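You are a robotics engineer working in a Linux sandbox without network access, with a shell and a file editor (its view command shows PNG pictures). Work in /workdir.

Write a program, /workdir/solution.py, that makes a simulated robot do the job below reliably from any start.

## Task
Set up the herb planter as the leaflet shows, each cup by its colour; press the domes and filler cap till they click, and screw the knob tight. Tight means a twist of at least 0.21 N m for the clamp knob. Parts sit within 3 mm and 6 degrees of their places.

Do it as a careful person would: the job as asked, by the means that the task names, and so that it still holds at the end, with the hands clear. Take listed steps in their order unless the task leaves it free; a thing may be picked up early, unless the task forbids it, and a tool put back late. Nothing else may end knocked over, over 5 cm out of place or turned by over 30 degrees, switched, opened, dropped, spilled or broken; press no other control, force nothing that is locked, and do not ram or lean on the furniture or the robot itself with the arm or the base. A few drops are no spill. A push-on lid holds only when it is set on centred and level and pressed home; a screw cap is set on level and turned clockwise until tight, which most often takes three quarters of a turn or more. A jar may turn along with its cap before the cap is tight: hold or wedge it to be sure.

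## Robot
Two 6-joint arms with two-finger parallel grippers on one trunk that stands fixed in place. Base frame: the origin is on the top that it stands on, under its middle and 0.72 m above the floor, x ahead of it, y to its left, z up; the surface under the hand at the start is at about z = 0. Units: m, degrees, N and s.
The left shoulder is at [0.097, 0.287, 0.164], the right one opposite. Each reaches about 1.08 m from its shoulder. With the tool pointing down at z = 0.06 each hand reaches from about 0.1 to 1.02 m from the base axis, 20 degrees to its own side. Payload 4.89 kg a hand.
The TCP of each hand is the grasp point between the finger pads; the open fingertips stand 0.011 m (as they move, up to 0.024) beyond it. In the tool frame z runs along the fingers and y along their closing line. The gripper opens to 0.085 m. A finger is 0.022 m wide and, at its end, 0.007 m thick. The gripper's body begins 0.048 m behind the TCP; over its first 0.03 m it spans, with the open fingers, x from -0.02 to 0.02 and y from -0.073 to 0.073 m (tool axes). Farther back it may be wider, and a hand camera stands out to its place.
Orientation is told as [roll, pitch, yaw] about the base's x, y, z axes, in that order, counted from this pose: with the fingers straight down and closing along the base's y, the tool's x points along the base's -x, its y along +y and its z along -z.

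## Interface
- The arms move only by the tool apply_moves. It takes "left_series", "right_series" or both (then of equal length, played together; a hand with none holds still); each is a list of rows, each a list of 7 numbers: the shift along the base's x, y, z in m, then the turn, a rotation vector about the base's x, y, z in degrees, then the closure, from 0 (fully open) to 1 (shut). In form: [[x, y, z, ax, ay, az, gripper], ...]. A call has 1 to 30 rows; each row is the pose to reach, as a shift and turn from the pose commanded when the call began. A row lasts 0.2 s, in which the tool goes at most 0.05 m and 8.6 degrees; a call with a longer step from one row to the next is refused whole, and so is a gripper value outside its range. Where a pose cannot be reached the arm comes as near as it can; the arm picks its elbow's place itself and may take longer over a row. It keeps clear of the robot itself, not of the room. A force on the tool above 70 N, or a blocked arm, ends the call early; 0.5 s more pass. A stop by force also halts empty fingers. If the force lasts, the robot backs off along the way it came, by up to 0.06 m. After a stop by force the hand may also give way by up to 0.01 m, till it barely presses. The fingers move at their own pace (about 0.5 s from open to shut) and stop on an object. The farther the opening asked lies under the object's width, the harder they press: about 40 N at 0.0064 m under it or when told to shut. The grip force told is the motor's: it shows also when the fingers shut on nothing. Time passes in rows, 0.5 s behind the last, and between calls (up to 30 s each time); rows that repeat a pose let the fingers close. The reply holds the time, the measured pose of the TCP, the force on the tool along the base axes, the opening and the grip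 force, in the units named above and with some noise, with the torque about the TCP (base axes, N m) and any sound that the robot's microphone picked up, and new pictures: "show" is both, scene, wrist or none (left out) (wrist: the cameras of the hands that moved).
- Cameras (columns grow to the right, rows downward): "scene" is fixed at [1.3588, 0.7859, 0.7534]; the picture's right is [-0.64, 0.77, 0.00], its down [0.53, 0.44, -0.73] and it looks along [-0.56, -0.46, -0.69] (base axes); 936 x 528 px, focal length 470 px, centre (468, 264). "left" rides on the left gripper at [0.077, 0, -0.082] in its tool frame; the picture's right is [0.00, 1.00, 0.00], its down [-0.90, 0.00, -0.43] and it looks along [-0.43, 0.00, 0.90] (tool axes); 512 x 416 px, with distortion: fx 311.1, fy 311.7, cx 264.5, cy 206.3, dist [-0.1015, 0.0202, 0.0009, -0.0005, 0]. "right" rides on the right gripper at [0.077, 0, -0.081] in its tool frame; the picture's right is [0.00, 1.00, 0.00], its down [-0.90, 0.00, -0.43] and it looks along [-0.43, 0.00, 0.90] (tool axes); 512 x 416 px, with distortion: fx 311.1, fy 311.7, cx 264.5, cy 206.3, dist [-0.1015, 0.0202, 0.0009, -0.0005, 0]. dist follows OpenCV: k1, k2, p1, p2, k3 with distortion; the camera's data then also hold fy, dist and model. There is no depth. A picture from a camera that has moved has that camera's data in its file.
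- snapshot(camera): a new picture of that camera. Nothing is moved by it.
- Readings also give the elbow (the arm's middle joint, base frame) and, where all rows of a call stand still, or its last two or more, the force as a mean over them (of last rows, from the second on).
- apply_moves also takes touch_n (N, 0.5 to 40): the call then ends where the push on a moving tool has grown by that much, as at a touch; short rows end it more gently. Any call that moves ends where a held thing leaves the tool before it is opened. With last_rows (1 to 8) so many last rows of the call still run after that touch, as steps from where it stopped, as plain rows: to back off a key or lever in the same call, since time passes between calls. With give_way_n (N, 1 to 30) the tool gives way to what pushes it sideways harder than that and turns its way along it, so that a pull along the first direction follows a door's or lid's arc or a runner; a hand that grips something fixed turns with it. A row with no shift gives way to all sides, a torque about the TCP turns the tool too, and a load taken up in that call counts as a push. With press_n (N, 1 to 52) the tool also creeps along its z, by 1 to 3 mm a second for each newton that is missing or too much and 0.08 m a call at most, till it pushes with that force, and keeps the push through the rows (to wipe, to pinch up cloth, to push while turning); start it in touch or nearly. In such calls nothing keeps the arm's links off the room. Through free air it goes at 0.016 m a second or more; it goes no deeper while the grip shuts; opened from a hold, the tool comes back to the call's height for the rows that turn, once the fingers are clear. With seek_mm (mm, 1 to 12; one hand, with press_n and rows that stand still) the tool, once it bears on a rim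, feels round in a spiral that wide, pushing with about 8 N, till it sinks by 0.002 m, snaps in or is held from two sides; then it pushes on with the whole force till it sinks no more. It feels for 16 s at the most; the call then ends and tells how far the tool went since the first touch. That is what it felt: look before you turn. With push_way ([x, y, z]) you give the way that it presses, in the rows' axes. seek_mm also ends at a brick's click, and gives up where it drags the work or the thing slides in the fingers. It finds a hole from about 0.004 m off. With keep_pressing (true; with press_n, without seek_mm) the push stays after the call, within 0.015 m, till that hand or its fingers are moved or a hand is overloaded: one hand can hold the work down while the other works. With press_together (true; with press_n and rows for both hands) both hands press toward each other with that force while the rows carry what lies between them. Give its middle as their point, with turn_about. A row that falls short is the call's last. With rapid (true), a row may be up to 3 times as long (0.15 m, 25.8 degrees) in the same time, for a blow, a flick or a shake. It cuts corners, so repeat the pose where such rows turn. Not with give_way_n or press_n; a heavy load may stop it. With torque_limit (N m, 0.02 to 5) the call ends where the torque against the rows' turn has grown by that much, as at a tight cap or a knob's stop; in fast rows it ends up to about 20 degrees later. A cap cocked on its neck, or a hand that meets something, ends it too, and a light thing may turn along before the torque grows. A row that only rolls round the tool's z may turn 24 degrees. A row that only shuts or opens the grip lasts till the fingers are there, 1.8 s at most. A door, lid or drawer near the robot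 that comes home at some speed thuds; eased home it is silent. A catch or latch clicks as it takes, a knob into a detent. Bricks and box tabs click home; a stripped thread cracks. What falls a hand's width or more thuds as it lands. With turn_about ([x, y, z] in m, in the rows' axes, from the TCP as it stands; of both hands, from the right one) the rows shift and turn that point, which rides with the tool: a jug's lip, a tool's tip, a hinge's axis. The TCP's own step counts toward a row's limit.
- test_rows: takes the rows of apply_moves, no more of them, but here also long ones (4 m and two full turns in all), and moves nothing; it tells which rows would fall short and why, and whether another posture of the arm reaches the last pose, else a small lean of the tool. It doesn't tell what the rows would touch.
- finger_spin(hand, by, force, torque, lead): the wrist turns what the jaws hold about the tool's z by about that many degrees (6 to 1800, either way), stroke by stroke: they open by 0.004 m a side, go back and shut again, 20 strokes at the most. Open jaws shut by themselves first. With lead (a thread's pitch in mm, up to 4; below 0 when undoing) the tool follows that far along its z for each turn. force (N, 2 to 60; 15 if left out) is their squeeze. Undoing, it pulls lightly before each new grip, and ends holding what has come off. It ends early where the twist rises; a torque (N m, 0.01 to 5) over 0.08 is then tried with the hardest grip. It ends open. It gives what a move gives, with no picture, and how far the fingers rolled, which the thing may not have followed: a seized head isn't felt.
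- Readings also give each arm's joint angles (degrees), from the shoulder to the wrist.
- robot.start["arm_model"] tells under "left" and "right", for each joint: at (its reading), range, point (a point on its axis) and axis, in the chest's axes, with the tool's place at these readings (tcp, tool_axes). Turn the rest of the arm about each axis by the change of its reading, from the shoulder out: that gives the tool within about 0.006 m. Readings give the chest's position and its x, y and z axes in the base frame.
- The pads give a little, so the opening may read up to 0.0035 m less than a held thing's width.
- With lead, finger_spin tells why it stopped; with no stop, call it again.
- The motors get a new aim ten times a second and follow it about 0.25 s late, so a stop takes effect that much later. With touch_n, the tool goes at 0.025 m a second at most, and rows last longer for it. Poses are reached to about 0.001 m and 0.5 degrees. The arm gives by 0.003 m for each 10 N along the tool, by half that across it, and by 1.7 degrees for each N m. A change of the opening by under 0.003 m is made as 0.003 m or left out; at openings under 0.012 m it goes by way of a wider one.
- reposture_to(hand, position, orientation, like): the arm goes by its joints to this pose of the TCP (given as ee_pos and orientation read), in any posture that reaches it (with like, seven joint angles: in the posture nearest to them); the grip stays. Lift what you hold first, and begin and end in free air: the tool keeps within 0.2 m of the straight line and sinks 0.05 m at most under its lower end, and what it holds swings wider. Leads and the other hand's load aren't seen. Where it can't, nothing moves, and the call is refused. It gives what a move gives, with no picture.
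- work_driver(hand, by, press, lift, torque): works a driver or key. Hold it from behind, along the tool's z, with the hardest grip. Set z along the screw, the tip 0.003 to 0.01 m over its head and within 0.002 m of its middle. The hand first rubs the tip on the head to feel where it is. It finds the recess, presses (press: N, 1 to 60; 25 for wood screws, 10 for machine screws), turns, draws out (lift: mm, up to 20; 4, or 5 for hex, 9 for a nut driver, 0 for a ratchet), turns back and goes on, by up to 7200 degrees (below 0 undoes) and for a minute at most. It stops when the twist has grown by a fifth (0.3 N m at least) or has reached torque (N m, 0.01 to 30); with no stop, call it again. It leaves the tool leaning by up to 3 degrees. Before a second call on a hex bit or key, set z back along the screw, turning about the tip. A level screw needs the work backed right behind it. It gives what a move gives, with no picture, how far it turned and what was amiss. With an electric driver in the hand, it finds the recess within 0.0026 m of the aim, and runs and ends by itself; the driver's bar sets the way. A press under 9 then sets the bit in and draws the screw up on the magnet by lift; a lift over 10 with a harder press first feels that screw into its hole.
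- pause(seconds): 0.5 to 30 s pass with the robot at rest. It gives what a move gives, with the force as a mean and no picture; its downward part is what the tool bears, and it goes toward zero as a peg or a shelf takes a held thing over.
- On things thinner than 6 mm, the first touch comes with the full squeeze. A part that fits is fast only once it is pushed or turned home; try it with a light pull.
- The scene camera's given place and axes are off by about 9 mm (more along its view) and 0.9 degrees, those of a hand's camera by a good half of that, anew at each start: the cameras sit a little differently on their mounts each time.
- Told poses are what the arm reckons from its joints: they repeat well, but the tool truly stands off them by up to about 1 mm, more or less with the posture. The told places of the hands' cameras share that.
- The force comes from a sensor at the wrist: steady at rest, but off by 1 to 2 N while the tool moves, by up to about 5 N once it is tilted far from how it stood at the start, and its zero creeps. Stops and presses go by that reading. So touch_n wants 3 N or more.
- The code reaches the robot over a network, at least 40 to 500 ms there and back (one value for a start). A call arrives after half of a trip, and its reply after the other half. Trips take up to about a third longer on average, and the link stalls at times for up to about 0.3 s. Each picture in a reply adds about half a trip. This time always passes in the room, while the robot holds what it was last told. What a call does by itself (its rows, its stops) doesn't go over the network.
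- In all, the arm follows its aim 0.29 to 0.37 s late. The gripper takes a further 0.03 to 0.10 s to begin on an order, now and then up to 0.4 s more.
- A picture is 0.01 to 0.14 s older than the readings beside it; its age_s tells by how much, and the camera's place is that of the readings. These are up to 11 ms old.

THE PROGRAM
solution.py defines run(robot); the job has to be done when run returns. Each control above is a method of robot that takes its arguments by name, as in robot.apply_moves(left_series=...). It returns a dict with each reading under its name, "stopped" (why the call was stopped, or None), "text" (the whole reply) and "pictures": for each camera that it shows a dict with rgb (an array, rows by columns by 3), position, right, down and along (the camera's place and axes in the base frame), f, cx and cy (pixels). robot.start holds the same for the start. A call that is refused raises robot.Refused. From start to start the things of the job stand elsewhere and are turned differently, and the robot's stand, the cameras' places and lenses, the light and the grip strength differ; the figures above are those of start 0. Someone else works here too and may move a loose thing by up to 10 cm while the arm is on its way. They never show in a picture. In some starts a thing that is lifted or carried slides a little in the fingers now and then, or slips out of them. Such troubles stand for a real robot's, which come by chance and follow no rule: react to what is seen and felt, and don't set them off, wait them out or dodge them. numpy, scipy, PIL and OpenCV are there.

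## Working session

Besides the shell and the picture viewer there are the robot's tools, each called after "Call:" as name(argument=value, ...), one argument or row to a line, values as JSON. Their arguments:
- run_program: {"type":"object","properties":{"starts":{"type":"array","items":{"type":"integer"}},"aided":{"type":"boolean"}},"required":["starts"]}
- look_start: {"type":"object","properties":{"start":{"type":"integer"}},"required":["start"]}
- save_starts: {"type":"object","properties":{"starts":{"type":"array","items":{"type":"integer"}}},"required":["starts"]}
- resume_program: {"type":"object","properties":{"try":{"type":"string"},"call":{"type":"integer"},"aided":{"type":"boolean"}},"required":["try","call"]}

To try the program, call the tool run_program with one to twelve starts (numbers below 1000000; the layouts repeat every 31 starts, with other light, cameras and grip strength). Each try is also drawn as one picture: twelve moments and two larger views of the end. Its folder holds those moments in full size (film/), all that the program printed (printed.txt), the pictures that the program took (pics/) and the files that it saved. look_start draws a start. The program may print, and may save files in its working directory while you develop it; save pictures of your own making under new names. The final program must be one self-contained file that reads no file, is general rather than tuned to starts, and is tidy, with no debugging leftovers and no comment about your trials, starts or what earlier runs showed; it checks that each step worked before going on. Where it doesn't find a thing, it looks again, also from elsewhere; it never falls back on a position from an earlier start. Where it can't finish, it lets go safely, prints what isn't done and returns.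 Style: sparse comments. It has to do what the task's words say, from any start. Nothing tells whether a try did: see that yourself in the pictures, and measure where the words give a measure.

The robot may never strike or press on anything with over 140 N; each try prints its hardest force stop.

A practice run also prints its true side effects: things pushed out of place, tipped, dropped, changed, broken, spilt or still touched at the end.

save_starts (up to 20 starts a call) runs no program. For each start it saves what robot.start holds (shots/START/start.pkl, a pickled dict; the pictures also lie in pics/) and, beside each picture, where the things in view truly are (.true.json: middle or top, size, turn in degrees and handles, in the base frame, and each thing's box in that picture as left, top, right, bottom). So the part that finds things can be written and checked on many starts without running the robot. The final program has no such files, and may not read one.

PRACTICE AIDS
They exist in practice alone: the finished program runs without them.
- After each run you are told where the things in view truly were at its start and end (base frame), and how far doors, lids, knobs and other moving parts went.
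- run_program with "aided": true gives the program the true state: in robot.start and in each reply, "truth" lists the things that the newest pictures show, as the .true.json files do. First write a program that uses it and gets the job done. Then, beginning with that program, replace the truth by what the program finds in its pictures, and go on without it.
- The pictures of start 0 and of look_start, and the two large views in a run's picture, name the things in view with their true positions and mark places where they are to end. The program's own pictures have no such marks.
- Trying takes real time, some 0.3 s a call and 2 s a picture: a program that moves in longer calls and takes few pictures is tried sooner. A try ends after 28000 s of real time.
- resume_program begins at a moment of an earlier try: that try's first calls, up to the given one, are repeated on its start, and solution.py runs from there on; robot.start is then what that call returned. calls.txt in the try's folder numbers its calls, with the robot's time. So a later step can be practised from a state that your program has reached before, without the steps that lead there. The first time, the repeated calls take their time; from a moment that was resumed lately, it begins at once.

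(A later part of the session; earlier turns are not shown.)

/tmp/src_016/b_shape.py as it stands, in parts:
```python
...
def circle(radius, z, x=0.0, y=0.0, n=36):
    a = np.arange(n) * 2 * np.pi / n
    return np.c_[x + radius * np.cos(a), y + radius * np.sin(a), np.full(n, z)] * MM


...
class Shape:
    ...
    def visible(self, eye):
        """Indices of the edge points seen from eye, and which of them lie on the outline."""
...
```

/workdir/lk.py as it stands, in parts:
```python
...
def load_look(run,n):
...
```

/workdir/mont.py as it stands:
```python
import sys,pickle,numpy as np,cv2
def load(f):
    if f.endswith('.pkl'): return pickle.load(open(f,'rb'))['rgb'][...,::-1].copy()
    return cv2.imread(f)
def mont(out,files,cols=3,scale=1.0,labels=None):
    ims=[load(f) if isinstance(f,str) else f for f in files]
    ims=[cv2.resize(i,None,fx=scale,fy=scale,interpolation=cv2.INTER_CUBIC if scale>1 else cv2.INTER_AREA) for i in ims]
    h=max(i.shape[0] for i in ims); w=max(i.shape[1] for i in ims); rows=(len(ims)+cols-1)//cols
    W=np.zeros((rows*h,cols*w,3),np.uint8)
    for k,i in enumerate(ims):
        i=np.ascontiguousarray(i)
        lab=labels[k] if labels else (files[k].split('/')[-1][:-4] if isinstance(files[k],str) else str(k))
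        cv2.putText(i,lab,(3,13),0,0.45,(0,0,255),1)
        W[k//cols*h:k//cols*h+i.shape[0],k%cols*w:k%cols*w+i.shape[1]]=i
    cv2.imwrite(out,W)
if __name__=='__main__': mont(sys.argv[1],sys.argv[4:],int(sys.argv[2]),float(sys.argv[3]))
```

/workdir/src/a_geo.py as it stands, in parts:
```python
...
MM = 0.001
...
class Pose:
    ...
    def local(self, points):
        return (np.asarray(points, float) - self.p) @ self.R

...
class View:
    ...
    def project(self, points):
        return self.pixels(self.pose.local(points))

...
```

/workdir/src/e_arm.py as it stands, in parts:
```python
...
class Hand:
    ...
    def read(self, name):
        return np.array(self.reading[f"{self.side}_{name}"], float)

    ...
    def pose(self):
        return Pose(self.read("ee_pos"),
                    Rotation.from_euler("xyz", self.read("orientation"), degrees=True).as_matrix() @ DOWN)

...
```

```bash
cd /workdir && cat lg.sh sh.sh; W=190 ./lg.sh 018_start136 17 70
```

```text
#!/bin/bash
# lg.sh run from_step [max lines]
awk -v k="$2" '/==== STEP/{ if ($5>=k) on=1 } on' /workdir/runs/$1/log.txt | cut -c1-${W:-170} | head -${3:-80}
#!/bin/bash
# sh.sh run from_call to_call [width]
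awk -v a=$2 -v b=$3 '$1>=a && $1<=b' /workdir/runs/$1/log.txt | cut -c1-${4:-170}
103 215s ==== STEP 17 lamp cpu 32
105 221s sight lamp [-0.4 -0.1 -0.1] tilt 0 score 0.67
107 224s sight lamp [ 0.3  0.3 -0.2] tilt 0 score 0.73
110 230s grip lamp tilt 0 direct True w 23.9/24.0 [-0.3  0.1  0.4] [-0.4 -0.4  1. ] 45.6
113 237s hold lamp [-0.4  0.   0.1] 0.0 0.56 [ 1.2  0.3 -2.6] -0.0 0.64
113 237s anchor deck [ 0.4  0.  -0. ] 0.14 0.90
113 237s host post [0. 0. 0.] 0.00 0.00
116 240s hold lamp [0.1 0.  0. ] -0.0 0.65 [ 0.1  0.  -2.4] -1.6 0.81
116 240s anchor deck [-0.2  0.1 -0.1] -0.05 0.89
116 240s host post [0. 0. 0.] 0.00 0.00
121 248s stopped touch
121 248s down lamp left 21.3 [ 0.5 -0.5] [ 0.2 -0.3  1.4] [ 1. -3.  0.] 44.7
126 255s stopped touch
126 255s down lamp left 21.5 [ 1.9 -0.1] [-0.7 -0.1  1.5] [  0. -14.  -1.] 45.2
132 266s stopped touch
132 266s down lamp left 4.7 [0.  0.6] [0.  0.  0.9] [-2. -4. -1.] 44.7
138 274s stopped touch
138 274s down lamp left 4.8 [ 0.7 -0.6] [-2.8  1.4  0.9] [-1. -7.  1.] 44.6
144 281s stopped touch
144 281s down lamp left 4.6 [0.3 1.1] [-1.2 -0.5  1. ] [  1. -19.  -2.] 45.1
150 289s stopped touch
150 289s down lamp left 4.8 [-0.1 -0.5] [-1.4  0.1  1.9] [ -2. -23.   0.] 45.0
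156 297s stopped touch
156 297s down lamp left 4.5 [2.9 0.2] [-3.   1.5  0.8] [-8. -7.  1.] 44.5
162 304s stopped touch
162 304s down lamp left 4.8 [-1.6  0.9] [ 0.3 -0.3  2. ] [ -3. -13.  -1.] 44.7
167 311s stopped touch
167 311s down lamp left 4.6 [ 1.7 -1.4] [-1.5  0.6  1.7] [ 9. -7.  2.] 45.1
172 318s stopped touch
172 318s down lamp left 4.7 [0.6 2.7] [ 0.  -0.7  1.3] [ 5. -5. -2.] 44.6
176 323s stopped touch
176 323s down lamp left 4.7 [ 0.  -2.8] [-0.1  0.1  0.8] [  1. -16.   1.] 44.5
182 331s stopped touch
182 331s down lamp left 4.5 [2.3 0.9] [-0.8 -0.3  1.7] [ -6. -18.  -1.] 45.3
187 338s stopped touch
187 338s down lamp left 4.8 [-2.  -1.3] [-0.1 -0.3  2. ] [  4. -14.   1.] 45.0
188 339s MISHAP advance Mishap the lamp doesn't go in
191 343s hold lamp [ 0.  -0.  -0.2] 0.0 0.79 [ 0.  -0.  -0.4] -0.1 0.79
191 343s anchor deck [ 1.4 -0.8  0. ] 0.12 0.90
191 343s host post [0. 0. 0.] 0.00 0.00
194 346s hold lamp [-0.1 -0.   0.1] -0.1 0.79 [-0.1 -0.1  0.2] -0.1 0.79
194 346s anchor deck [-0.  -0.1 -0.2] -0.01 0.88
194 346s host post [0. 0. 0.] 0.00 0.00
196 351s stopped touch
196 351s down lamp left 21.3 [ 0.2 -0.2] [-0.4 -0.2  1.3] [  1. -10.  -2.] 44.7
202 359s stopped touch
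202 359s down lamp left 21.4 [ 1.7 -1.1] [-0.4 -0.1  0.9] [-2. -9. -1.] 45.0
208 370s stopped touch
208 370s down lamp left 4.9 [-1.1  1.1] [-0.4 -0.2  0.9] [  0. -13.   0.] 44.8
213 377s stopped touch
213 377s down lamp left 4.8 [-0.  -1.1] [-2.1  1.5  0.9] [ -3. -12.   4.] 44.7
217 382s stopped touch
217 382s down lamp left 4.4 [0.8 0.6] [-0.4  0.2  0.8] [ 1. -1.  0.] 45.4
223 390s stopped touch
223 390s down lamp left 4.7 [-0.5 -1.1] [-0.2  0.1  1.3] [ 3. -5.  0.] 44.6
229 397s stopped touch
229 397s down lamp left 5.1 [2.7 0.4] [-1.9  1.2 -0.6] [-1. -1. -1.] 44.9
235 405s stopped touch
235 405s down lamp left 4.5 [-1.8  1.1] [ 0.6 -0.5  1.2] [ 3.  1. -1.] 44.9
241 413s stopped touch
241 413s down lamp left 4.6 [ 1.6 -1.7] [-2.2  1.3  0.6] [ 5. -6.  4.] 44.9
245 418s stopped touch
245 418s down lamp left 4.8 [0.3 2. ] [ 0.1 -0.4  2.2] [ 0. -9.  1.] 45.2
248 422s stopped touch
248 422s down lamp left 4.8 [ 0.5 -2.3] [-0.3  0.1  1.6] [  0. -13.   3.] 44.7
254 430s stopped touch
254 430s down lamp left 4.7 [2.  1.8] [ 0.1 -1.4  2.1] [ 2. -3. -5.] 44.9
257 435s stopped touch
257 435s down lamp left 5.1 [-1.4 -0.8] [-0.3  0.5  1.2] [ -8. -17.   0.] 44.4
258 436s MISHAP advance Mishap the lamp doesn't go in
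```

```bash
cd /workdir && for s in 160 191 155 136 137 138 139 140 141 142 143 144; do echo "== $s"; grep -E "twist|spin " runs/018_start$s/log.txt | tail -3 | cut -c1-190; done
```

```text
== 160
185 544s spin 2160.0 left 1.1 q 6 w 29.1 [-10.  -2.   2.] [-0.5  1.   0.2] None
187 556s spin 2161.0 left 1.6 q -2 w 29.1 [ 1.  4. -2.] [ 0.3 -0.1 -0.1] the twist at the wrist rose to the torque asked for
188 559s twist {} -2.6 [-12.  -3.  16.] [-0.7  1.5 -0.2] stopped in row 7 (left hand): the torque grew by the amount asked; the commanded pose is now the measured one
== 191
191 586s spin 2160.0 left 1.8 q 4 w 29.2 [-30.  -7.   3.] [-0.9  2.   0.6] None
193 600s spin 2161.0 left 2.0 q -5 w 29.2 [-21.  -1.   3.] [-0.1  1.3  1.3] the twist at the wrist rose to the torque asked for
194 603s twist {} -2.6 [-23.   2.  13.] [-0.5  2.   0.6] stopped in row 9 (left hand): the torque grew by the amount asked; the commanded pose is now the measured one
== 155
186 556s spin 2160.0 left 0.8 q -95 w 29.6 [ 2. -2. -1.] [ 0.  -0.4  0.3] None
188 570s spin 2169.0 left 1.0 q -104 w 29.2 [-5. -4. -3.] [-0.5  0.3 -0.7] the twist at the wrist rose to the torque asked for
189 572s twist {} -1.1 [ 5. -4. 14.] [-1.2  0.6 -0.4] stopped in row 5 (left hand): the torque grew by the amount asked; the commanded pose is now the measured one
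== 136
406 792s spin 1620.0 left 2.8 q 14 w 29.3 [ 6. -9.  1.] [-0.9 -0.2  1.4] None
408 843s spin 2140.0 left 1.0 q 14 w 29.3 [5. 2. 1.] [-0.2 -0.2  1.8] the twist at the wrist rose to the torque asked for
409 847s twist {} -3.5 [ 2.  1. 16.] [ 0.7 -0.1  1.6] stopped in row 10 (left hand): the torque grew by the amount asked; the commanded pose is now the measured one
== 137
179 578s spin 2160.0 left 0.9 q -74 w 30.1 [ -3. -11.  -3.] [-1.   0.2  0. ] None
181 592s spin 2168.0 left 1.1 q -89 w 29.2 [-3. -2. -2.] [-0.1  0.1  0.7] the twist at the wrist rose to the torque asked for
182 594s twist {} -1.2 [-1. -7. 14.] [-0.9  1.  -0.2] stopped in row 5 (left hand): the torque grew by the amount asked; the commanded pose is now the measured one
== 138
197 522s spin 2160.0 left 1.5 q -131 w 29.9 [1. 5. 0.] [ 0.2 -0.2  1.1] None
199 544s spin 2161.0 left 1.9 q 42 w 29.9 [ 3.  2. -1.] [ 0.  -0.5  0.5] the twist at the wrist rose to the torque asked for
200 546s twist {} -1.6 [ 5. -4. 17.] [-1.1  0.6  0.3] stopped in row 6 (left hand): the torque grew by the amount asked; the commanded pose is now the measured one
== 139
178 550s spin 2160.0 left 0.9 q -13 w 29.6 [ 8. 12. -1.] [ 0.9 -1.4  0.4] None
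180 565s spin 2161.0 left 1.4 q -18 w 29.2 [ 5.  3. -3.] [ 0.2 -0.5  0.1] the twist at the wrist rose to the torque asked for
181 566s twist {} -1.0 [ 6.  7. 15.] [-0.8  0.3  0.1] stopped in row 5 (left hand): the torque grew by the amount asked; the commanded pose is now the measured one
== 140
326 718s spin 1620.0 left 3.6 q -24 w 29.2 [-1.  0.  1.] [-0.2  0.  -0.6] None
328 769s spin 2111.0 left 3.1 q -20 w 29.5 [-2. -4.  1.] [-0.1 -0.1 -0.7] the twist at the wrist rose to the torque asked for
329 772s twist {} -3.1 [-11.  -4.  16.] [-1.5  0.9 -0.5] stopped in row 9 (left hand): the torque grew by the amount asked; the commanded pose is now the measured one
== 141
144 444s spin 2160.0 left -0.8 q -17 w 29.6 [4. 2. 0.] [ 0.4 -0.2  0.3] None
146 456s spin 2161.0 left -0.4 q -22 w 29.2 [2. 5. 1.] [ 0.6 -0.2  0.9] the twist at the wrist rose to the torque asked for
147 459s twist {} -1.4 [ 1.  4. 11.] [-0.8  0.1  0.3] stopped in row 6 (left hand): the torque grew by the amount asked; the commanded pose is now the measured one
== 142
168 485s spin 2160.0 left 0.6 q -20 w 29.3 [2. 0. 0.] [0.2 0.  0.7] None
170 498s spin 2161.0 left 1.2 q -25 w 29.3 [ 4. -4. -1.] [-0.1 -0.4  0.1] the twist at the wrist rose to the torque asked for
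171 501s twist {} -2.1 [ 1.  6. 11.] [-0.3 -0.8  0.1] stopped in row 7 (left hand): the torque grew by the amount asked; the commanded pose is now the measured one
== 143
265 674s spin 2160.0 left 2.5 q 4 w 29.2 [ 3. 12. -1.] [0.  0.1 1.5] None
267 688s spin 2167.0 left 2.8 q -5 w 29.6 [ 7. -1.  2.] [-0.1 -0.6  1. ] the twist at the wrist rose to the torque asked for
268 691s twist {} -3.5 [6. 5. 8.] [-0.2 -0.8  1.4] stopped in row 10 (left hand): the torque grew by the amount asked; the commanded pose is now the measured one
== 144
171 472s spin 1620.0 left 2.6 q 6 w 30.0 [ 0. -1.  1.] [ 0.2 -0.3  0.7] None
173 523s spin 2140.0 left 1.6 q 6 w 30.0 [ 6. -4.  1.] [-0.1 -0.5  0.2] the twist at the wrist rose to the torque asked for
174 527s twist {} -4.5 [ 2. -2. 12.] [-1.   0.4 -0.8] stopped in row 12 (left hand): the torque grew by the amount asked; the commanded pose is now the measured one
```

```bash
cd /workdir && ./sh.sh 018_start136 258 400 170 | grep -v "stopped touch" | head -70; cat zk.py lk.py; ls runs/018_start136 runs/018_start136/looks
```

```text
258 436s MISHAP advance Mishap the lamp doesn't go in
261 440s hold lamp [ 0.1 -0.  -0.1] -0.1 0.80 [ 0.1 -0.  -0.2] -0.2 0.80
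261 440s anchor deck [ 1.6 -0.6 -0. ] -0.14 0.85
261 440s host post [0. 0. 0.] 0.00 0.00
264 443s hold lamp [0.  0.  0.2] -0.0 0.79 [-0.   0.   0.4] 0.0 0.80
264 443s anchor deck [-0.4 -0.  -0.1] -0.04 0.89
264 443s host post [0. 0. 0.] 0.00 0.00
269 452s down lamp left 21.0 [-0.1 -0.3] [0.1 1.1 1.9] [-17.  -4.   1.] 45.4
275 460s down lamp left 21.1 [ 1.9 -0.5] [-0.3  0.2  1.7] [ -5. -10.   3.] 44.7
281 471s down lamp left 4.6 [-0.2  1.2] [-0.6 -0.6  1.8] [  3. -20.  -2.] 44.5
287 478s down lamp left 4.7 [ 0.1 -1.3] [-2.3  1.5  0.6] [-1. -6.  3.] 44.8
293 486s down lamp left 4.3 [0.6 0.8] [-0.2 -0.4  1.8] [  3. -12.   1.] 44.5
297 492s down lamp left 4.6 [-0.8 -0.6] [-0.2  0.2  0.6] [-3. -9.  2.] 44.8
303 499s down lamp left 4.6 [2.4 0.2] [-1.5  1.1  1.3] [-4. -7. -3.] 45.2
309 507s down lamp left 4.4 [-1.9  0.6] [ 0.1 -0.4  2.4] [ -1. -18.   0.] 45.0
315 515s down lamp left 4.5 [ 1.4 -1.5] [-1.9  0.9  1. ] [  2. -12.  -3.] 44.5
321 523s down lamp left 4.4 [-0.1  2.4] [-0.5  0.4  1.4] [-11. -19.   0.] 45.0
327 530s down lamp left 4.6 [ 0.2 -1.9] [-0.2  0.5  1.8] [ -8. -15.   2.] 44.8
331 536s down lamp left 4.5 [1.9 1.8] [0.3 0.1 0.4] [-6.  3. -1.] 44.2
337 543s down lamp left 5.0 [-1.8 -0.7] [-0.4  0.2  0.8] [ -5. -11.   1.] 44.7
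338 544s MISHAP advance Mishap the lamp doesn't go in
339 547s resting [118, 13]
341 552s hold lamp [-0.1 -0.  -0.2] 0.2 0.74 [-0.  -0.   2.3] 2.0 0.64
343 556s aside lamp [706.2 779.9  -0.6] tilt 0 tool 2 [ 0.1 -0.2  5.3]
347 562s sight lamp [ 1.8 -0.4 -5.2] tilt 0 score 0.57
349 565s sight lamp [ 0.4  0.  -0.1] tilt 0 score 0.51
352 572s grip lamp tilt 0 direct True w 23.9/24.0 [-0.2 -0.   0.8] [-0.6 -0.2  1.8] 44.8
355 578s hold lamp [ 0.2 -0.2  0.1] -0.3 0.70 [ 0.2 -0.2 -2. ] -1.5 0.71
355 578s anchor deck [ 1.3 -0.6 -0. ] -0.40 0.75
355 578s host post [0. 0. 0.] 0.00 0.00
358 582s hold lamp [-0.3 -0.1 -0.1] -0.0 0.71 [ 1.5  0.1 -5.2] -1.6 0.74
358 582s anchor deck [ 0.1  0.1 -0.1] 0.03 0.88
358 582s host post [0. 0. 0.] 0.00 0.00
363 593s down lamp left -1.1 [ 0.8 -0.3] [-0.6 -0.4  1.1] [  4. -11.   2.] 44.7
366 596s confirm lamp [-0.6  0.8 -0.8] tilt 0.7 yaw 0.2 0.37
366 596s ==== STEP 18 knob cpu 36
368 600s sight knob [ 0.1  0.2 -0. ] tilt 0 score 0.74
370 602s sight knob [ 0.2  0.1 -0. ] tilt 0 score 0.75
373 610s grip knob tilt 0 direct True w 28.9/29.8 [-0.2  0.2 -0.2] [-0.4  0.1  0.8] 44.1
376 615s hold knob [0.1 0.1 0.2] 0.0 0.69 [-0.4  0.3  1. ] 0.2 0.75
376 615s anchor deck [-0.1  0.3  0. ] -0.01 0.88
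376 615s host post [-0.3  0.1 -0. ] -0.00 0.64
379 618s hold knob [0.2 0.2 0.2] 0.1 0.69 [0.  0.3 0.6] 0.5 0.74
379 618s anchor deck [-0.   0.1 -0.1] -0.03 0.87
379 618s host post [0. 0. 0.] 0.00 0.00
379 618s inject [-1.6 -1.5  0. ] 0.0
381 622s down knob left 12.1 [-1.7 -1.3] [ 0.4 -0.5  2.1] [ 9. 11.  1.] 44.9
382 639s seek left 11.9 [-0.7 -2.1] [-1.2  0.6  5.8] [-3. -1.  0.] the left tool went since the first touch: [0.0009, -0.0007, -0.0001]
388 647s down knob left 11.8 [-0.4 -1.3] [-1.  -0.1  1.4] [  3. -10.   0.] 44.3
391 651s down knob left 11.9 [-2.6 -0.2] [-0.1 -0.4  1.7] [9. 4. 1.] 44.1
396 658s down knob left 11.9 [-0.9 -2.4] [-1.   0.   2.3] [  4. -11.   0.] 44.5
400 664s down knob left 7.4 [-0.9 -0.5] [-0.1 -0.1  1.4] [ 1. -1.  1.] 44.6
# zk.py SIZE COLS run:n1,n2:names[:pad]  crop about the first named thing's low end, raw and overlaid
exec(open('lk.py').read().split("if __name__")[0])
ims=[];lab=[]; size=int(sys.argv[1])
for a in sys.argv[3:]:
    run,ns,names,*o=a.split(':'); names=names.split(','); half=int(o[0]) if o else 45
    for n in ns.split(','):
        n=min(looks(run),key=lambda k:abs(k-int(n))); v,W,T,held=load_look(run,n)
        t=held[0] if held and held[0].name==names[0] else min(W.all(names[0]),key=lambda t:np.linalg.norm(v.project(t.middle)-v.centre))
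        c=v.project(t.pose([0,0,0.005])); lo=np.clip(c-half,0,np.array([512,416])-2*half).astype(int); z=size/(2*half)
        im=cv2.resize(v.rgb[lo[1]:lo[1]+2*half,lo[0]:lo[0]+2*half,::-1],None,fx=z,fy=z,interpolation=cv2.INTER_CUBIC); im=np.uint8(255*(im/255)**.7)
        ov=im.copy()
        for x in W.things:
            if x.name in names:
                i,q=x.shape.visible(x.pose.local(v.pose.p))
                for p in (v.project(x.pose(x.shape.points[i]))-lo+.5)*z-.5:
                    if abs(p).max()<2000: cv2.circle(ov,(int(p[0]*16),int(p[1]*16)),16,(255,255,0) if x is t else (255,0,255),-1,cv2.LINE_AA,4)
        ims+=[ov] if len(o)>1 else [im,ov]; lab+=[f'{run[-7:]} {n}']*(1 if len(o)>1 else 2)
mont('v/m.png',ims,int(sys.argv[2]),1,lab)
exec(open('dev.py').read())
def load_look(run,n):
    d=pickle.load(open(f'runs/{run}/looks/{n:03d}.pkl','rb')); s=d['state']
    v=View(d['pic'],Pose(*s['mount']),s['grey']); T=Pose(d['ee'],d['R']); v.cover(fingers(d['w']).silhouette(v,T),4)
    W=World(np.array([.06,.42,.164])); W.edges=s['edges']
    for nm,p,R,sc,home in s['things']:
        t=Thing(SEATED_DECK if nm=='deck' and home else KINDS[nm],Pose(p,R),sc); t.home=home; W.things.append(t)
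    held=None
    if s['held']: held=(W.things[s['held'][0]],Pose(*s['held'][1])); held[0].pose=T@held[1]
    return v,W,T,held
def looks(run): return sorted(int(os.path.basename(f)[:-4]) for f in glob.glob(f'runs/{run}/looks/*.pkl'))
if __name__=='__main__':
    ims=[];lab=[]; zoom=float(sys.argv[1]); cols=int(sys.argv[2])
    for a in sys.argv[3:]:
        run,ns,*names=a.split(':')
        for n in ns.split(','):
            n=min(looks(run),key=lambda k:abs(k-int(n))); v,W,T,held=load_look(run,n)
            items=[(t.shape,t.pose) for t in W.things if (t.name in names[0].split(',') if names else True) and v.shows(t.pose(t.shape.outline)).mean()>.05]
            ims.append(draw(v,items,zoom=zoom,crop=False)); lab.append(f'{run[-7:]} {n}')
    mont('v/m.png',ims,cols,1,lab)
runs/018_start136:
calls.txt
film
film.png
log.txt
looks
pics
printed.txt
solution.py
state0.pkl
state1.pkl
state16.pkl
state17.pkl
state17e.pkl
state18.pkl
state18e.pkl

runs/018_start136/looks:
004.pkl
006.pkl
008.pkl
010.pkl
012.pkl
014.pkl
016.pkl
018.pkl
020.pkl
022.pkl
024.pkl
026.pkl
028.pkl
030.pkl
032.pkl
034.pkl
040.pkl
043.pkl
048.pkl
050.pkl
052.pkl
059.pkl
062.pkl
071.pkl
073.pkl
075.pkl
081.pkl
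087.pkl
089.pkl
095.pkl
103.pkl
105.pkl
107.pkl
113.pkl
116.pkl
191.pkl
194.pkl
261.pkl
264.pkl
341.pkl
347.pkl
349.pkl
355.pkl
358.pkl
366.pkl
368.pkl
370.pkl
376.pkl
379.pkl
```

```bash
cd /workdir && python lk.py 1.5 2 018_start136:113,116,355,358:lamp,post,tank
```

```text
(no output)
```

View /workdir/v/m.png

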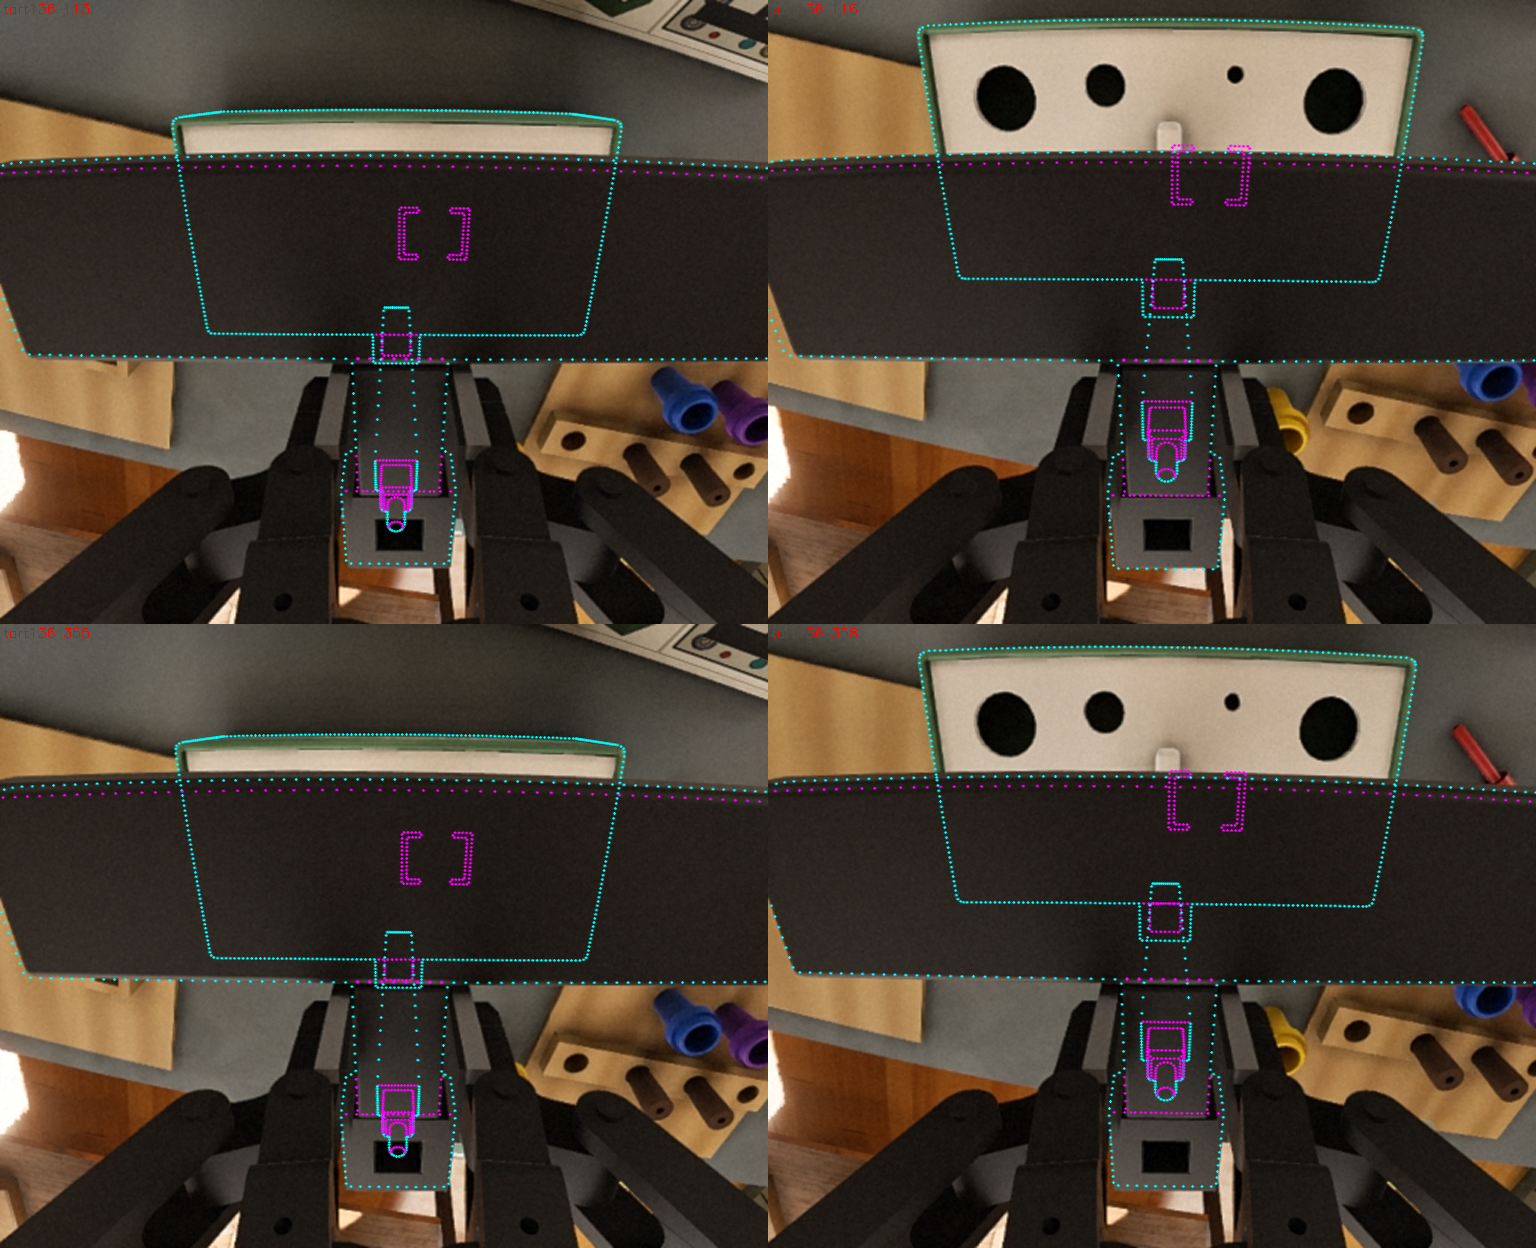

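```bash
cd /workdir && sed -n '/^def draw/,/^def /p;/^def fit_dims/,/^def /p' dev.py; cat src/b_shape.py | sed -n 1,133p
```

```text
def draw(v,items,zoom=3,crop=True,pad=12,size=None):
    im=v.rgb[...,::-1].astype(np.uint8); uvs=[]
    for shape,pose in items:
        i,o=shape.visible(pose.local(v.pose.p)); uvs.append((v.project(pose(shape.points[i])),o))
    al=np.vstack([u for u,o in uvs]) if uvs else None
    if crop:
        lo=np.clip(al.min(0)-pad,0,np.array(im.shape[1::-1])-20).astype(int); hi=np.clip(al.max(0)+pad,lo+20,im.shape[1::-1]).astype(int)
    else: lo=np.zeros(2,int); hi=np.array(im.shape[1::-1])
    if size: zoom=size/max(hi-lo)
    im=cv2.resize(im[lo[1]:hi[1],lo[0]:hi[0]],None,fx=zoom,fy=zoom,interpolation=cv2.INTER_CUBIC)
    for uv,o in uvs:
        for p,q in zip((uv-lo+.5)*zoom-.5,o): cv2.circle(im,(int(p[0]*16),int(p[1]*16)),12,(255,255,0) if q else (255,0,255),-1,cv2.LINE_AA,4)
    return im
def ortho(v,pose,z,xr,yr,res=.25):
def fit_dims(groups,make,dims,free,reaches=(6,4,3,2,2,2),step=2.,slack_d=3,verbose=True):
    """groups: [views,pose,slack]"""
    from scipy.optimize import least_squares
    dims=dict(dims); orig=Shape.counts
    for reach in reaches:
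        Shape.counts=staticmethod(orig); keep={}
        def rec(l): keep[len(l)]=orig(l); return keep[len(l)]
        Shape.counts=staticmethod(rec); sh=make(dims); 
        Shape.counts=staticmethod(lambda l:keep[len(l)])
        ms=[[(v,match_edges(v,sh,g[1],reach)) for v in g[0]] for g in groups]
        n=len(free); cache={}
        def mk(x):
            k=tuple(x[:n])
            if k not in cache: cache[k]=make({**dims,**{f:dims[f]+x[i]*1000 for i,f in enumerate(free)}})
            return cache[k]
        def ps(x,j): return Pose(groups[j][1].p).nudged(x[n+6*j:n+6*j+6])@Pose(R=groups[j][1].R)
        def misses(x):
            s=mk(x); return np.concatenate([edge_misses(v,s,ps(x,j),m) for j,mm in enumerate(ms) for v,m in mm if m])
        w=np.concatenate([m[3] for mm in ms for v,m in mm if m])
        sl=np.r_[np.full(n,slack_d*MM),np.concatenate([np.r_[np.array(g[2][:3])*MM,np.radians(g[2][3:])]+1e-7 for g in groups])]
        x=solve(misses,w,sl,np.zeros(len(sl)),.45*reach); r=misses(x)
        for j,g in enumerate(groups): g[1]=ps(x,j)
        for i,f in enumerate(free): dims[f]+=x[i]*1000
    Shape.counts=staticmethod(orig)
    if verbose:
        print({k:round(float(v),2) for k,v in dims.items()},'med',np.median(np.abs(r[w>0])).round(2),'found',(w>0).mean().round(2))
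        for g in groups: print('   ',g[1].p,round(g[1].yaw,2),round(g[1].tilt,2))
    return dims
STARTS=list(range(32))+[34,42]
def raw(s): return pickle.load(open(glob.glob(f'/workdir/runs/0[01][089]_start{s}/survey.pkl')[0],'rb'))


# ---------------------------------------------------------------- shapes (mm)

def rectangle(x0, x1, y0, y1, z):
    return np.array([[x0, y0, z], [x1, y0, z], [x1, y1, z], [x0, y1, z]], float) * MM


def circle(radius, z, x=0.0, y=0.0, n=36):
    a = np.arange(n) * 2 * np.pi / n
    return np.c_[x + radius * np.cos(a), y + radius * np.sin(a), np.full(n, z)] * MM


def box(x0, x1, y0, y1, z0, z1):
    return [rectangle(x0, x1, y0, y1, z0), rectangle(x0, x1, y0, y1, z1)]


def rounded(x0, x1, y0, y1, z0, z1, r):
    rings = []
    for z, out in ((z0, 0.02), (z0 + 0.3 * r, 0.7), (z0 + r, 1), (z1 - r, 1), (z1 - 0.3 * r, 0.7), (z1, 0.02)):
        a = np.radians(np.add.outer([180, 270, 0, 90], [0, 45, 90]).ravel())
        centres = np.repeat(rectangle(x0 + r, x1 - r, y0 + r, y1 - r, z), 3, 0)
        rings.append(centres + np.c_[np.cos(a), np.sin(a), 0 * a] * r * out * MM)
    return rings


def square(half, z0, z1, x=0.0, y=0.0):
    return box(x - half, x + half, y - half, y + half, z0, z1)


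def lathe(*profile, x=0.0, y=0.0):
    return [circle(radius, z, x, y) for radius, z in profile]


class Shape:
    """Convex solids, each a stack of rings, with points along their edges (at `most` so many on one edge).

    marks: outlines on upward faces, or seen through a clear shape; holes: lower and upper rings of through holes;
    mouth: the half-widths and height of an opening through which the inside is seen."""

    def __init__(self, solids, marks=(), step=3.0, most=999, holes=(), mouth=None, clear=False):
        self.solids, self.mouth, self.clear, self.planes, edges = solids, mouth, clear, [], []
        for rings in solids:
            walls = []
            for low, high in zip(rings, rings[1:]):
                n = np.cross(np.roll(low, -1, 0) - low, high - low)
                walls.append(n / np.linalg.norm(n, axis=1, keepdims=True))
                edges += zip(low, high, walls[-1], np.roll(walls[-1], 1, 0))
            faces = [np.tile(-Z, (len(rings[0]), 1))] + walls + [np.tile(Z, (len(rings[0]), 1))]
            for ring, below, above in zip(rings, faces, faces[1:]):
                edges += zip(ring, np.roll(ring, -1, 0), below, above)
            bevels = [unit(a + b) for _, _, a, b in edges[-12:]] if len(rings[0]) == 4 else []
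            normals = np.vstack(walls + bevels + [-Z, Z])
            self.planes.append((normals, (np.vstack(rings) @ normals.T).max(0)))
        solid_edges = len(edges)
        for ring, normal in [(ring, Z) for ring in marks] + [(ring, 0 * Z) for hole in holes for ring in hole]:
            edges += [(a, b, normal, normal) for a, b in zip(ring, np.roll(ring, -1, 0))]
        start, end, first, second = map(np.array, zip(*edges))
        counts = self.counts(np.minimum(np.linalg.norm(end - start, axis=1) / (step * MM), most))
        owner = np.repeat(np.arange(len(edges)), counts)
        along = np.concatenate([(np.arange(c) + 0.5) / c for c in counts])
        self.tangents = (end - start)[owner]
        self.points = start[owner] + self.tangents * along[:, None]
        self.tangents /= np.linalg.norm(self.tangents, axis=1, keepdims=True)
        self.first, self.second = first[owner], second[owner]
        self.holes, self.rims = holes and Shape(holes), np.flatnonzero(~self.first.any(1))
        self.sharp = (np.sum(self.first * self.second, 1) < 0.5) | (owner >= solid_edges)
        self.outward = (self.first + self.second)[owner < solid_edges]
        self.outward /= np.linalg.norm(self.outward, axis=1, keepdims=True)
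        self.corners = np.vstack([np.vstack(rings) for rings in solids])
        self.middle = (self.corners.min(0) + self.corners.max(0)) / 2
        self.centre = np.average([np.vstack(rings).mean(0) for rings in solids], 0,
                                 [ConvexHull(np.vstack(rings)).volume for rings in solids])
        self.outline = self.points[np.random.default_rng(0).permutation(len(self.points))[:70]]
        self.size = np.ptp(self.corners, axis=0).max()
        self.radius = np.linalg.norm(self.corners - self.middle, axis=1).max()

    @staticmethod
    def counts(lengths):
        return np.maximum(1, np.round(lengths)).astype(int)

    def distance(self, points):
        """How far points lie outside the solids (a lower bound; negative inside)."""
        return np.min([(points @ normals.T - offsets).max(-1) for normals, offsets in self.planes], 0)

    def probes(self, depth, count=110):
        """Points a little inside and a little outside the edges."""
        edge = self.points[:len(self.outward)]
        inside, outside = edge - depth * self.outward, edge + 1.6 * depth * self.outward
        outside = outside[self.distance(outside) > 0.5 * depth]
        return [p[np.random.default_rng(0).permutation(len(p))[:count]] for p in (inside, outside)]

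    def crossings(self, points, eye):
        """Whether the line of sight meets the shape before, and behind, each point."""
        d = eye - points
        d /= np.linalg.norm(d, axis=1, keepdims=True)
        before, behind = np.zeros((2, len(points)), bool)
        for normals, offsets in self.planes:
            rate = d @ normals.T
            rate[np.abs(rate) < 1e-9] = 1e-9
            t = (offsets - 0.25 * MM - points @ normals.T) / rate
            enter, leave = np.where(rate < 0, t, -9).max(1), np.where(rate > 0, t, 9).min(1)
            before |= leave > np.maximum(enter, 0)
            behind |= leave > enter
        return before, behind

    def visible(self, eye):
        """Indices of the edge points seen from eye, and which of them lie on the outline."""
        d = eye - self.points
        a, b = np.sum(d * self.first, 1) > 0, np.sum(d * self.second, 1) > 0
        index = np.flatnonzero((a ^ b) | (a & b & self.sharp))
        hidden, backed = self.crossings(self.points[index], eye)
        if self.mouth is not None:
            limit, points = np.array(self.mouth) * MM, self.points[index]
            through = points + d[index] * ((limit[2] - points[:, 2]) / d[index, 2])[:, None]
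            hidden &= ~((np.abs(points) < limit).all(1) & (np.abs(through) < limit)[:, :2].all(1))
        index, outline = index[~hidden], ((a ^ b)[index] & ~backed)[~hidden]
        through = self.rims
        if self.holes:
            rims = self.points[through]
            across = 1.96 * (self.holes.middle[2] - rims[:, 2]) / d[through, 2]
            through = through[self.holes.distance(rims + d[through] * across[:, None]) < 0]
        elif self.clear:
            through = np.arange(len(self.outward), len(self.points))
            through = through[np.sum(d[through] * np.cross(self.tangents[through], Z), 1) * d[through, 2] < 0]
        return np.r_[index, through], np.r_[outline, through < 0]

    def silhouette(self, view, pose, scale=1.0, origin=(0, 0), size=None):
        mask = np.zeros(size or view.clear.shape, np.uint8)
        for rings in self.solids:
            uv = (view.project(pose(np.vstack(rings))) - origin) * scale
            cv2.fillConvexPoly(mask, cv2.convexHull(np.round(uv * 16).astype(np.int32)), 1, shift=4)
        return mask > 0
```

```bash
cd /workdir && grep -H "hold lamp" runs/01[78]_start*/log.txt | sed 's/runs.//; s/.log.txt//' | cut -c1-130
```

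```text
017_start125:594 1024s hold lamp [-1.3  0.  -1.6] -0.7 0.56 [-3.6 -0.1 -0.1] -2.0 0.60
017_start125:597 1027s hold lamp [-0.1  0.1 -0. ] -0.2 0.61 [-2.2  0.   1.4] -1.4 0.60
017_start127:482 888s hold lamp [-0.3 -0.4 -0.5] -0.3 0.65 [-0.5 -0.3 -0.5] -1.0 0.67
017_start127:485 891s hold lamp [-0.1 -0.   0.4] -0.2 0.56 [-1.   0.1  1. ] -0.3 0.57
017_start128:471 891s hold lamp [-0.1 -0.2 -0.1] -0.3 0.69 [-0.1 -0.2 -0.2] -0.3 0.68
017_start128:474 895s hold lamp [ 0.  -0.1  0. ] 0.0 0.71 [ 0.  -0.1  0.1] -0.0 0.70
017_start129:584 1078s hold lamp [ 0.1 -0.   0. ] -0.0 0.53 [-0.6  0.4  3.3] -2.2 0.60
017_start129:587 1081s hold lamp [ 0.4 -0.1  0.1] 0.2 0.51 [-0.5  0.3  4.3] -2.6 0.65
017_start130:484 925s hold lamp [-0.1  0.7 -0.4] -0.4 0.59 [-0.1  0.8 -0.3] -0.4 0.63
017_start130:487 928s hold lamp [ 0.2 -0.1  0.1] -0.1 0.58 [0.1 0.  0.4] -0.1 0.63
017_start131:494 871s hold lamp [-0.3 -0.1  0.3] -0.4 0.62 [-0.3 -0.2  0.4] -0.8 0.60
017_start131:497 874s hold lamp [-0.   0.1  0.2] -0.1 0.60 [0.1 0.1 0.3] -0.3 0.57
017_start132:452 808s hold lamp [-0.3 -0.1  0.1] -0.5 0.69 [-0.3 -0.2  0.1] -0.5 0.69
017_start132:455 811s hold lamp [0.3 0.3 0.1] -0.1 0.65 [0.1 0.2 0.2] 0.1 0.66
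017_start133:521 1083s hold lamp [-0.1  0.2  0. ] -0.3 0.67 [-0.1  0.2  0.2] -0.4 0.68
017_start133:524 1087s hold lamp [ 0.1 -0.2  0. ] -0.2 0.65 [ 0.1 -0.3  0.2] -0.3 0.66
017_start134:491 973s hold lamp [-0.4  0.   0.3] -0.2 0.72 [-0.5  0.   0.6] -0.5 0.72
017_start134:494 977s hold lamp [0.1 0.3 0.1] -0.2 0.69 [0.1 0.3 0.1] -0.3 0.70
017_start135:667 1242s hold lamp [-0.2  0.1  0.2] -0.6 0.61 [-0.2  0.1  0.2] -0.7 0.60
017_start135:670 1245s hold lamp [-0.2 -0.3 -0.3] -0.2 0.59 [-0.1 -0.3 -0.5] -0.2 0.60
018_start136:113 237s hold lamp [-0.4  0.   0.1] 0.0 0.56 [ 1.2  0.3 -2.6] -0.0 0.64
018_start136:116 240s hold lamp [0.1 0.  0. ] -0.0 0.65 [ 0.1  0.  -2.4] -1.6 0.81
018_start136:191 343s hold lamp [ 0.  -0.  -0.2] 0.0 0.79 [ 0.  -0.  -0.4] -0.1 0.79
018_start136:194 346s hold lamp [-0.1 -0.   0.1] -0.1 0.79 [-0.1 -0.1  0.2] -0.1 0.79
018_start136:261 440s hold lamp [ 0.1 -0.  -0.1] -0.1 0.80 [ 0.1 -0.  -0.2] -0.2 0.80
018_start136:264 443s hold lamp [0.  0.  0.2] -0.0 0.79 [-0.   0.   0.4] 0.0 0.80
018_start136:341 552s hold lamp [-0.1 -0.  -0.2] 0.2 0.74 [-0.  -0.   2.3] 2.0 0.64
018_start136:355 578s hold lamp [ 0.2 -0.2  0.1] -0.3 0.70 [ 0.2 -0.2 -2. ] -1.5 0.71
018_start136:358 582s hold lamp [-0.3 -0.1 -0.1] -0.0 0.71 [ 1.5  0.1 -5.2] -1.6 0.74
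018_start137:147 362s hold lamp [-0.5  0.2  0.5] -0.5 0.70 [-0.7  0.2  1.1] -0.7 0.72
018_start137:150 366s hold lamp [-0.   0.3  0.1] -0.1 0.67 [-0.1  0.3  0.2] 0.0 0.69
018_start138:104 221s hold lamp [-0.5  0.3 -0.2] -0.5 0.67 [-0.4  0.3 -0.3] -0.6 0.64
018_start138:107 224s hold lamp [-0.  -0.1  0.3] 0.0 0.67 [-0.1 -0.1  0.4] -0.0 0.67
018_start139:118 278s hold lamp [ 0.2 -0.1  0.5] -0.4 0.63 [-0.  -0.2  0.9] -0.4 0.64
018_start139:121 282s hold lamp [ 0.3 -0.2  0.3] 0.0 0.64 [ 0.1 -0.3  0.8] 0.0 0.65
018_start140:265 497s hold lamp [-0.3  0.1 -0.4] -0.2 0.46 [-3.2 -0.   1.7] -1.8 0.64
018_start140:268 500s hold lamp [-0.  -0.   0.4] 0.1 0.62 [-0.1 -0.   0.5] 0.1 0.62
018_start141:107 226s hold lamp [-0.5  0.3  0.1] -0.5 0.60 [-0.5  0.3  0.3] -0.7 0.61
018_start141:110 230s hold lamp [0.1 0.3 0.1] -0.1 0.56 [-0.2  0.3  0.3] -0.0 0.56
018_start142:132 260s hold lamp [-0.3  0.1  0.1] -0.4 0.69 [-0.4  0.1  0.3] -0.6 0.68
018_start142:135 263s hold lamp [ 0.3 -0.1  0. ] -0.2 0.66 [ 0.4 -0.2 -0. ] -0.2 0.68
018_start143:205 390s hold lamp [0.2 0.9 0.4] -0.7 0.57 [0.3 1.  1. ] -1.3 0.64
018_start143:208 395s hold lamp [-0.1 -0.2  0.2] -0.3 0.59 [-0.5 -0.2  0.8] -0.5 0.57
018_start143:210 398s hold lamp [ 0.  0. -0.] -0.2 0.59 [-0.2  0.1  0.3] -0.2 0.59
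018_start143:213 406s hold lamp [-0.1  0.1 -0.3] 0.2 0.60 [-0.   0.1 -0.5] 0.4 0.61
018_start143:227 432s hold lamp [-0.3  0.6  0.1] -0.2 0.63 [-0.4  0.5  0.2] -0.9 0.64
018_start143:230 435s hold lamp [0.1 0.  0.1] 0.1 0.68 [-0.5 -0.   0.3] -0.2 0.55
018_start144:136 281s hold lamp [-0.4  0.6 -0.2] 0.0 0.59 [-0.5  0.6 -0.6] -0.4 0.63
018_start144:139 284s hold lamp [ 0.1 -0.1  0. ] -0.3 0.65 [ 0.2 -0.2 -0.1] -0.5 0.62
018_start155:149 340s hold lamp [-0.1  0.3  0.1] -0.3 0.66 [-0.1  0.3  0.1] -0.7 0.60
018_start155:152 344s hold lamp [ 0.   0.1 -0.2] -0.1 0.66 [ 0.1  0.1 -0.4] -0.1 0.65
018_start160:147 311s hold lamp [-0.2  0.3  0. ] -0.5 0.64 [-0.1  0.3  0.2] -0.8 0.67
018_start160:150 314s hold lamp [0.1 0.  0.2] -0.1 0.63 [0.3 0.  0.2] -0.2 0.64
018_start191:152 347s hold lamp [0.1 0.2 0.4] -0.4 0.68 [0.1 0.1 0.5] -1.2 0.68
018_start191:155 351s hold lamp [ 0.2 -0.3  0.2] -0.4 0.69 [ 0.1 -0.4  0.4] -0.6 0.66
```

```bash
cd /workdir && cat > v/t60.py <<'E'
exec(open('lk.py').read().split("if __name__")[0])
import re
ims=[];lab=[]
for run,n in [('018_start136',113),('018_start136',358),('017_start129',584),('018_start140',265),('017_start125',594),('018_start138',104)]:
    v,W,T,held=load_look(run,n)
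    print(run,n,held[1].p/MM, np.round(held[1].R,2).tolist())
    im=v.rgb[60:416,150:380,::-1]; im=cv2.resize(np.uint8(255*(im/255)**.45),None,fx=2.6,fy=2.6,interpolation=cv2.INTER_CUBIC)
    t=held[0]; i,q=t.shape.visible(t.pose.local(v.pose.p))
    for p in (v.project(t.pose(t.shape.points[i]))-[150,60]+.5)*2.6-.5:
        if abs(p).max()<2000: cv2.circle(im,(int(p[0]*16),int(p[1]*16)),14,(255,255,0),-1,cv2.LINE_AA,4)
    ims.append(im); lab.append(run)
mont('v/m.png',ims,3,1,lab)
E
python v/t60.py
```

```text
018_start136 113 [-47.3037  -0.      30.0957] [[-0.0, -1.0, 0.0], [-1.0, -0.0, 0.0], [0.0, 0.0, -1.0]]
018_start136 358 [-46.9917  -0.2403  30.6114] [[0.01, -1.0, 0.0], [-1.0, -0.01, -0.0], [0.0, -0.0, -1.0]]
017_start129 584 [46.6067  0.     27.6485] [[0.0, 1.0, 0.0], [1.0, 0.0, 0.0], [-0.0, -0.0, -1.0]]
018_start140 265 [-47.1333  -0.      29.6639] [[-0.0, -1.0, 0.0], [-1.0, -0.0, -0.0], [-0.0, 0.0, -1.0]]
017_start125 594 [-47.8048   0.      30.2432] [[-0.0, -1.0, 0.0], [-1.0, -0.0, -0.0], [-0.0, 0.0, -1.0]]
018_start138 104 [46.6075  0.     27.5011] [[0.0, 1.0, 0.0], [1.0, 0.0, -0.0], [0.0, -0.0, -1.0]]
```

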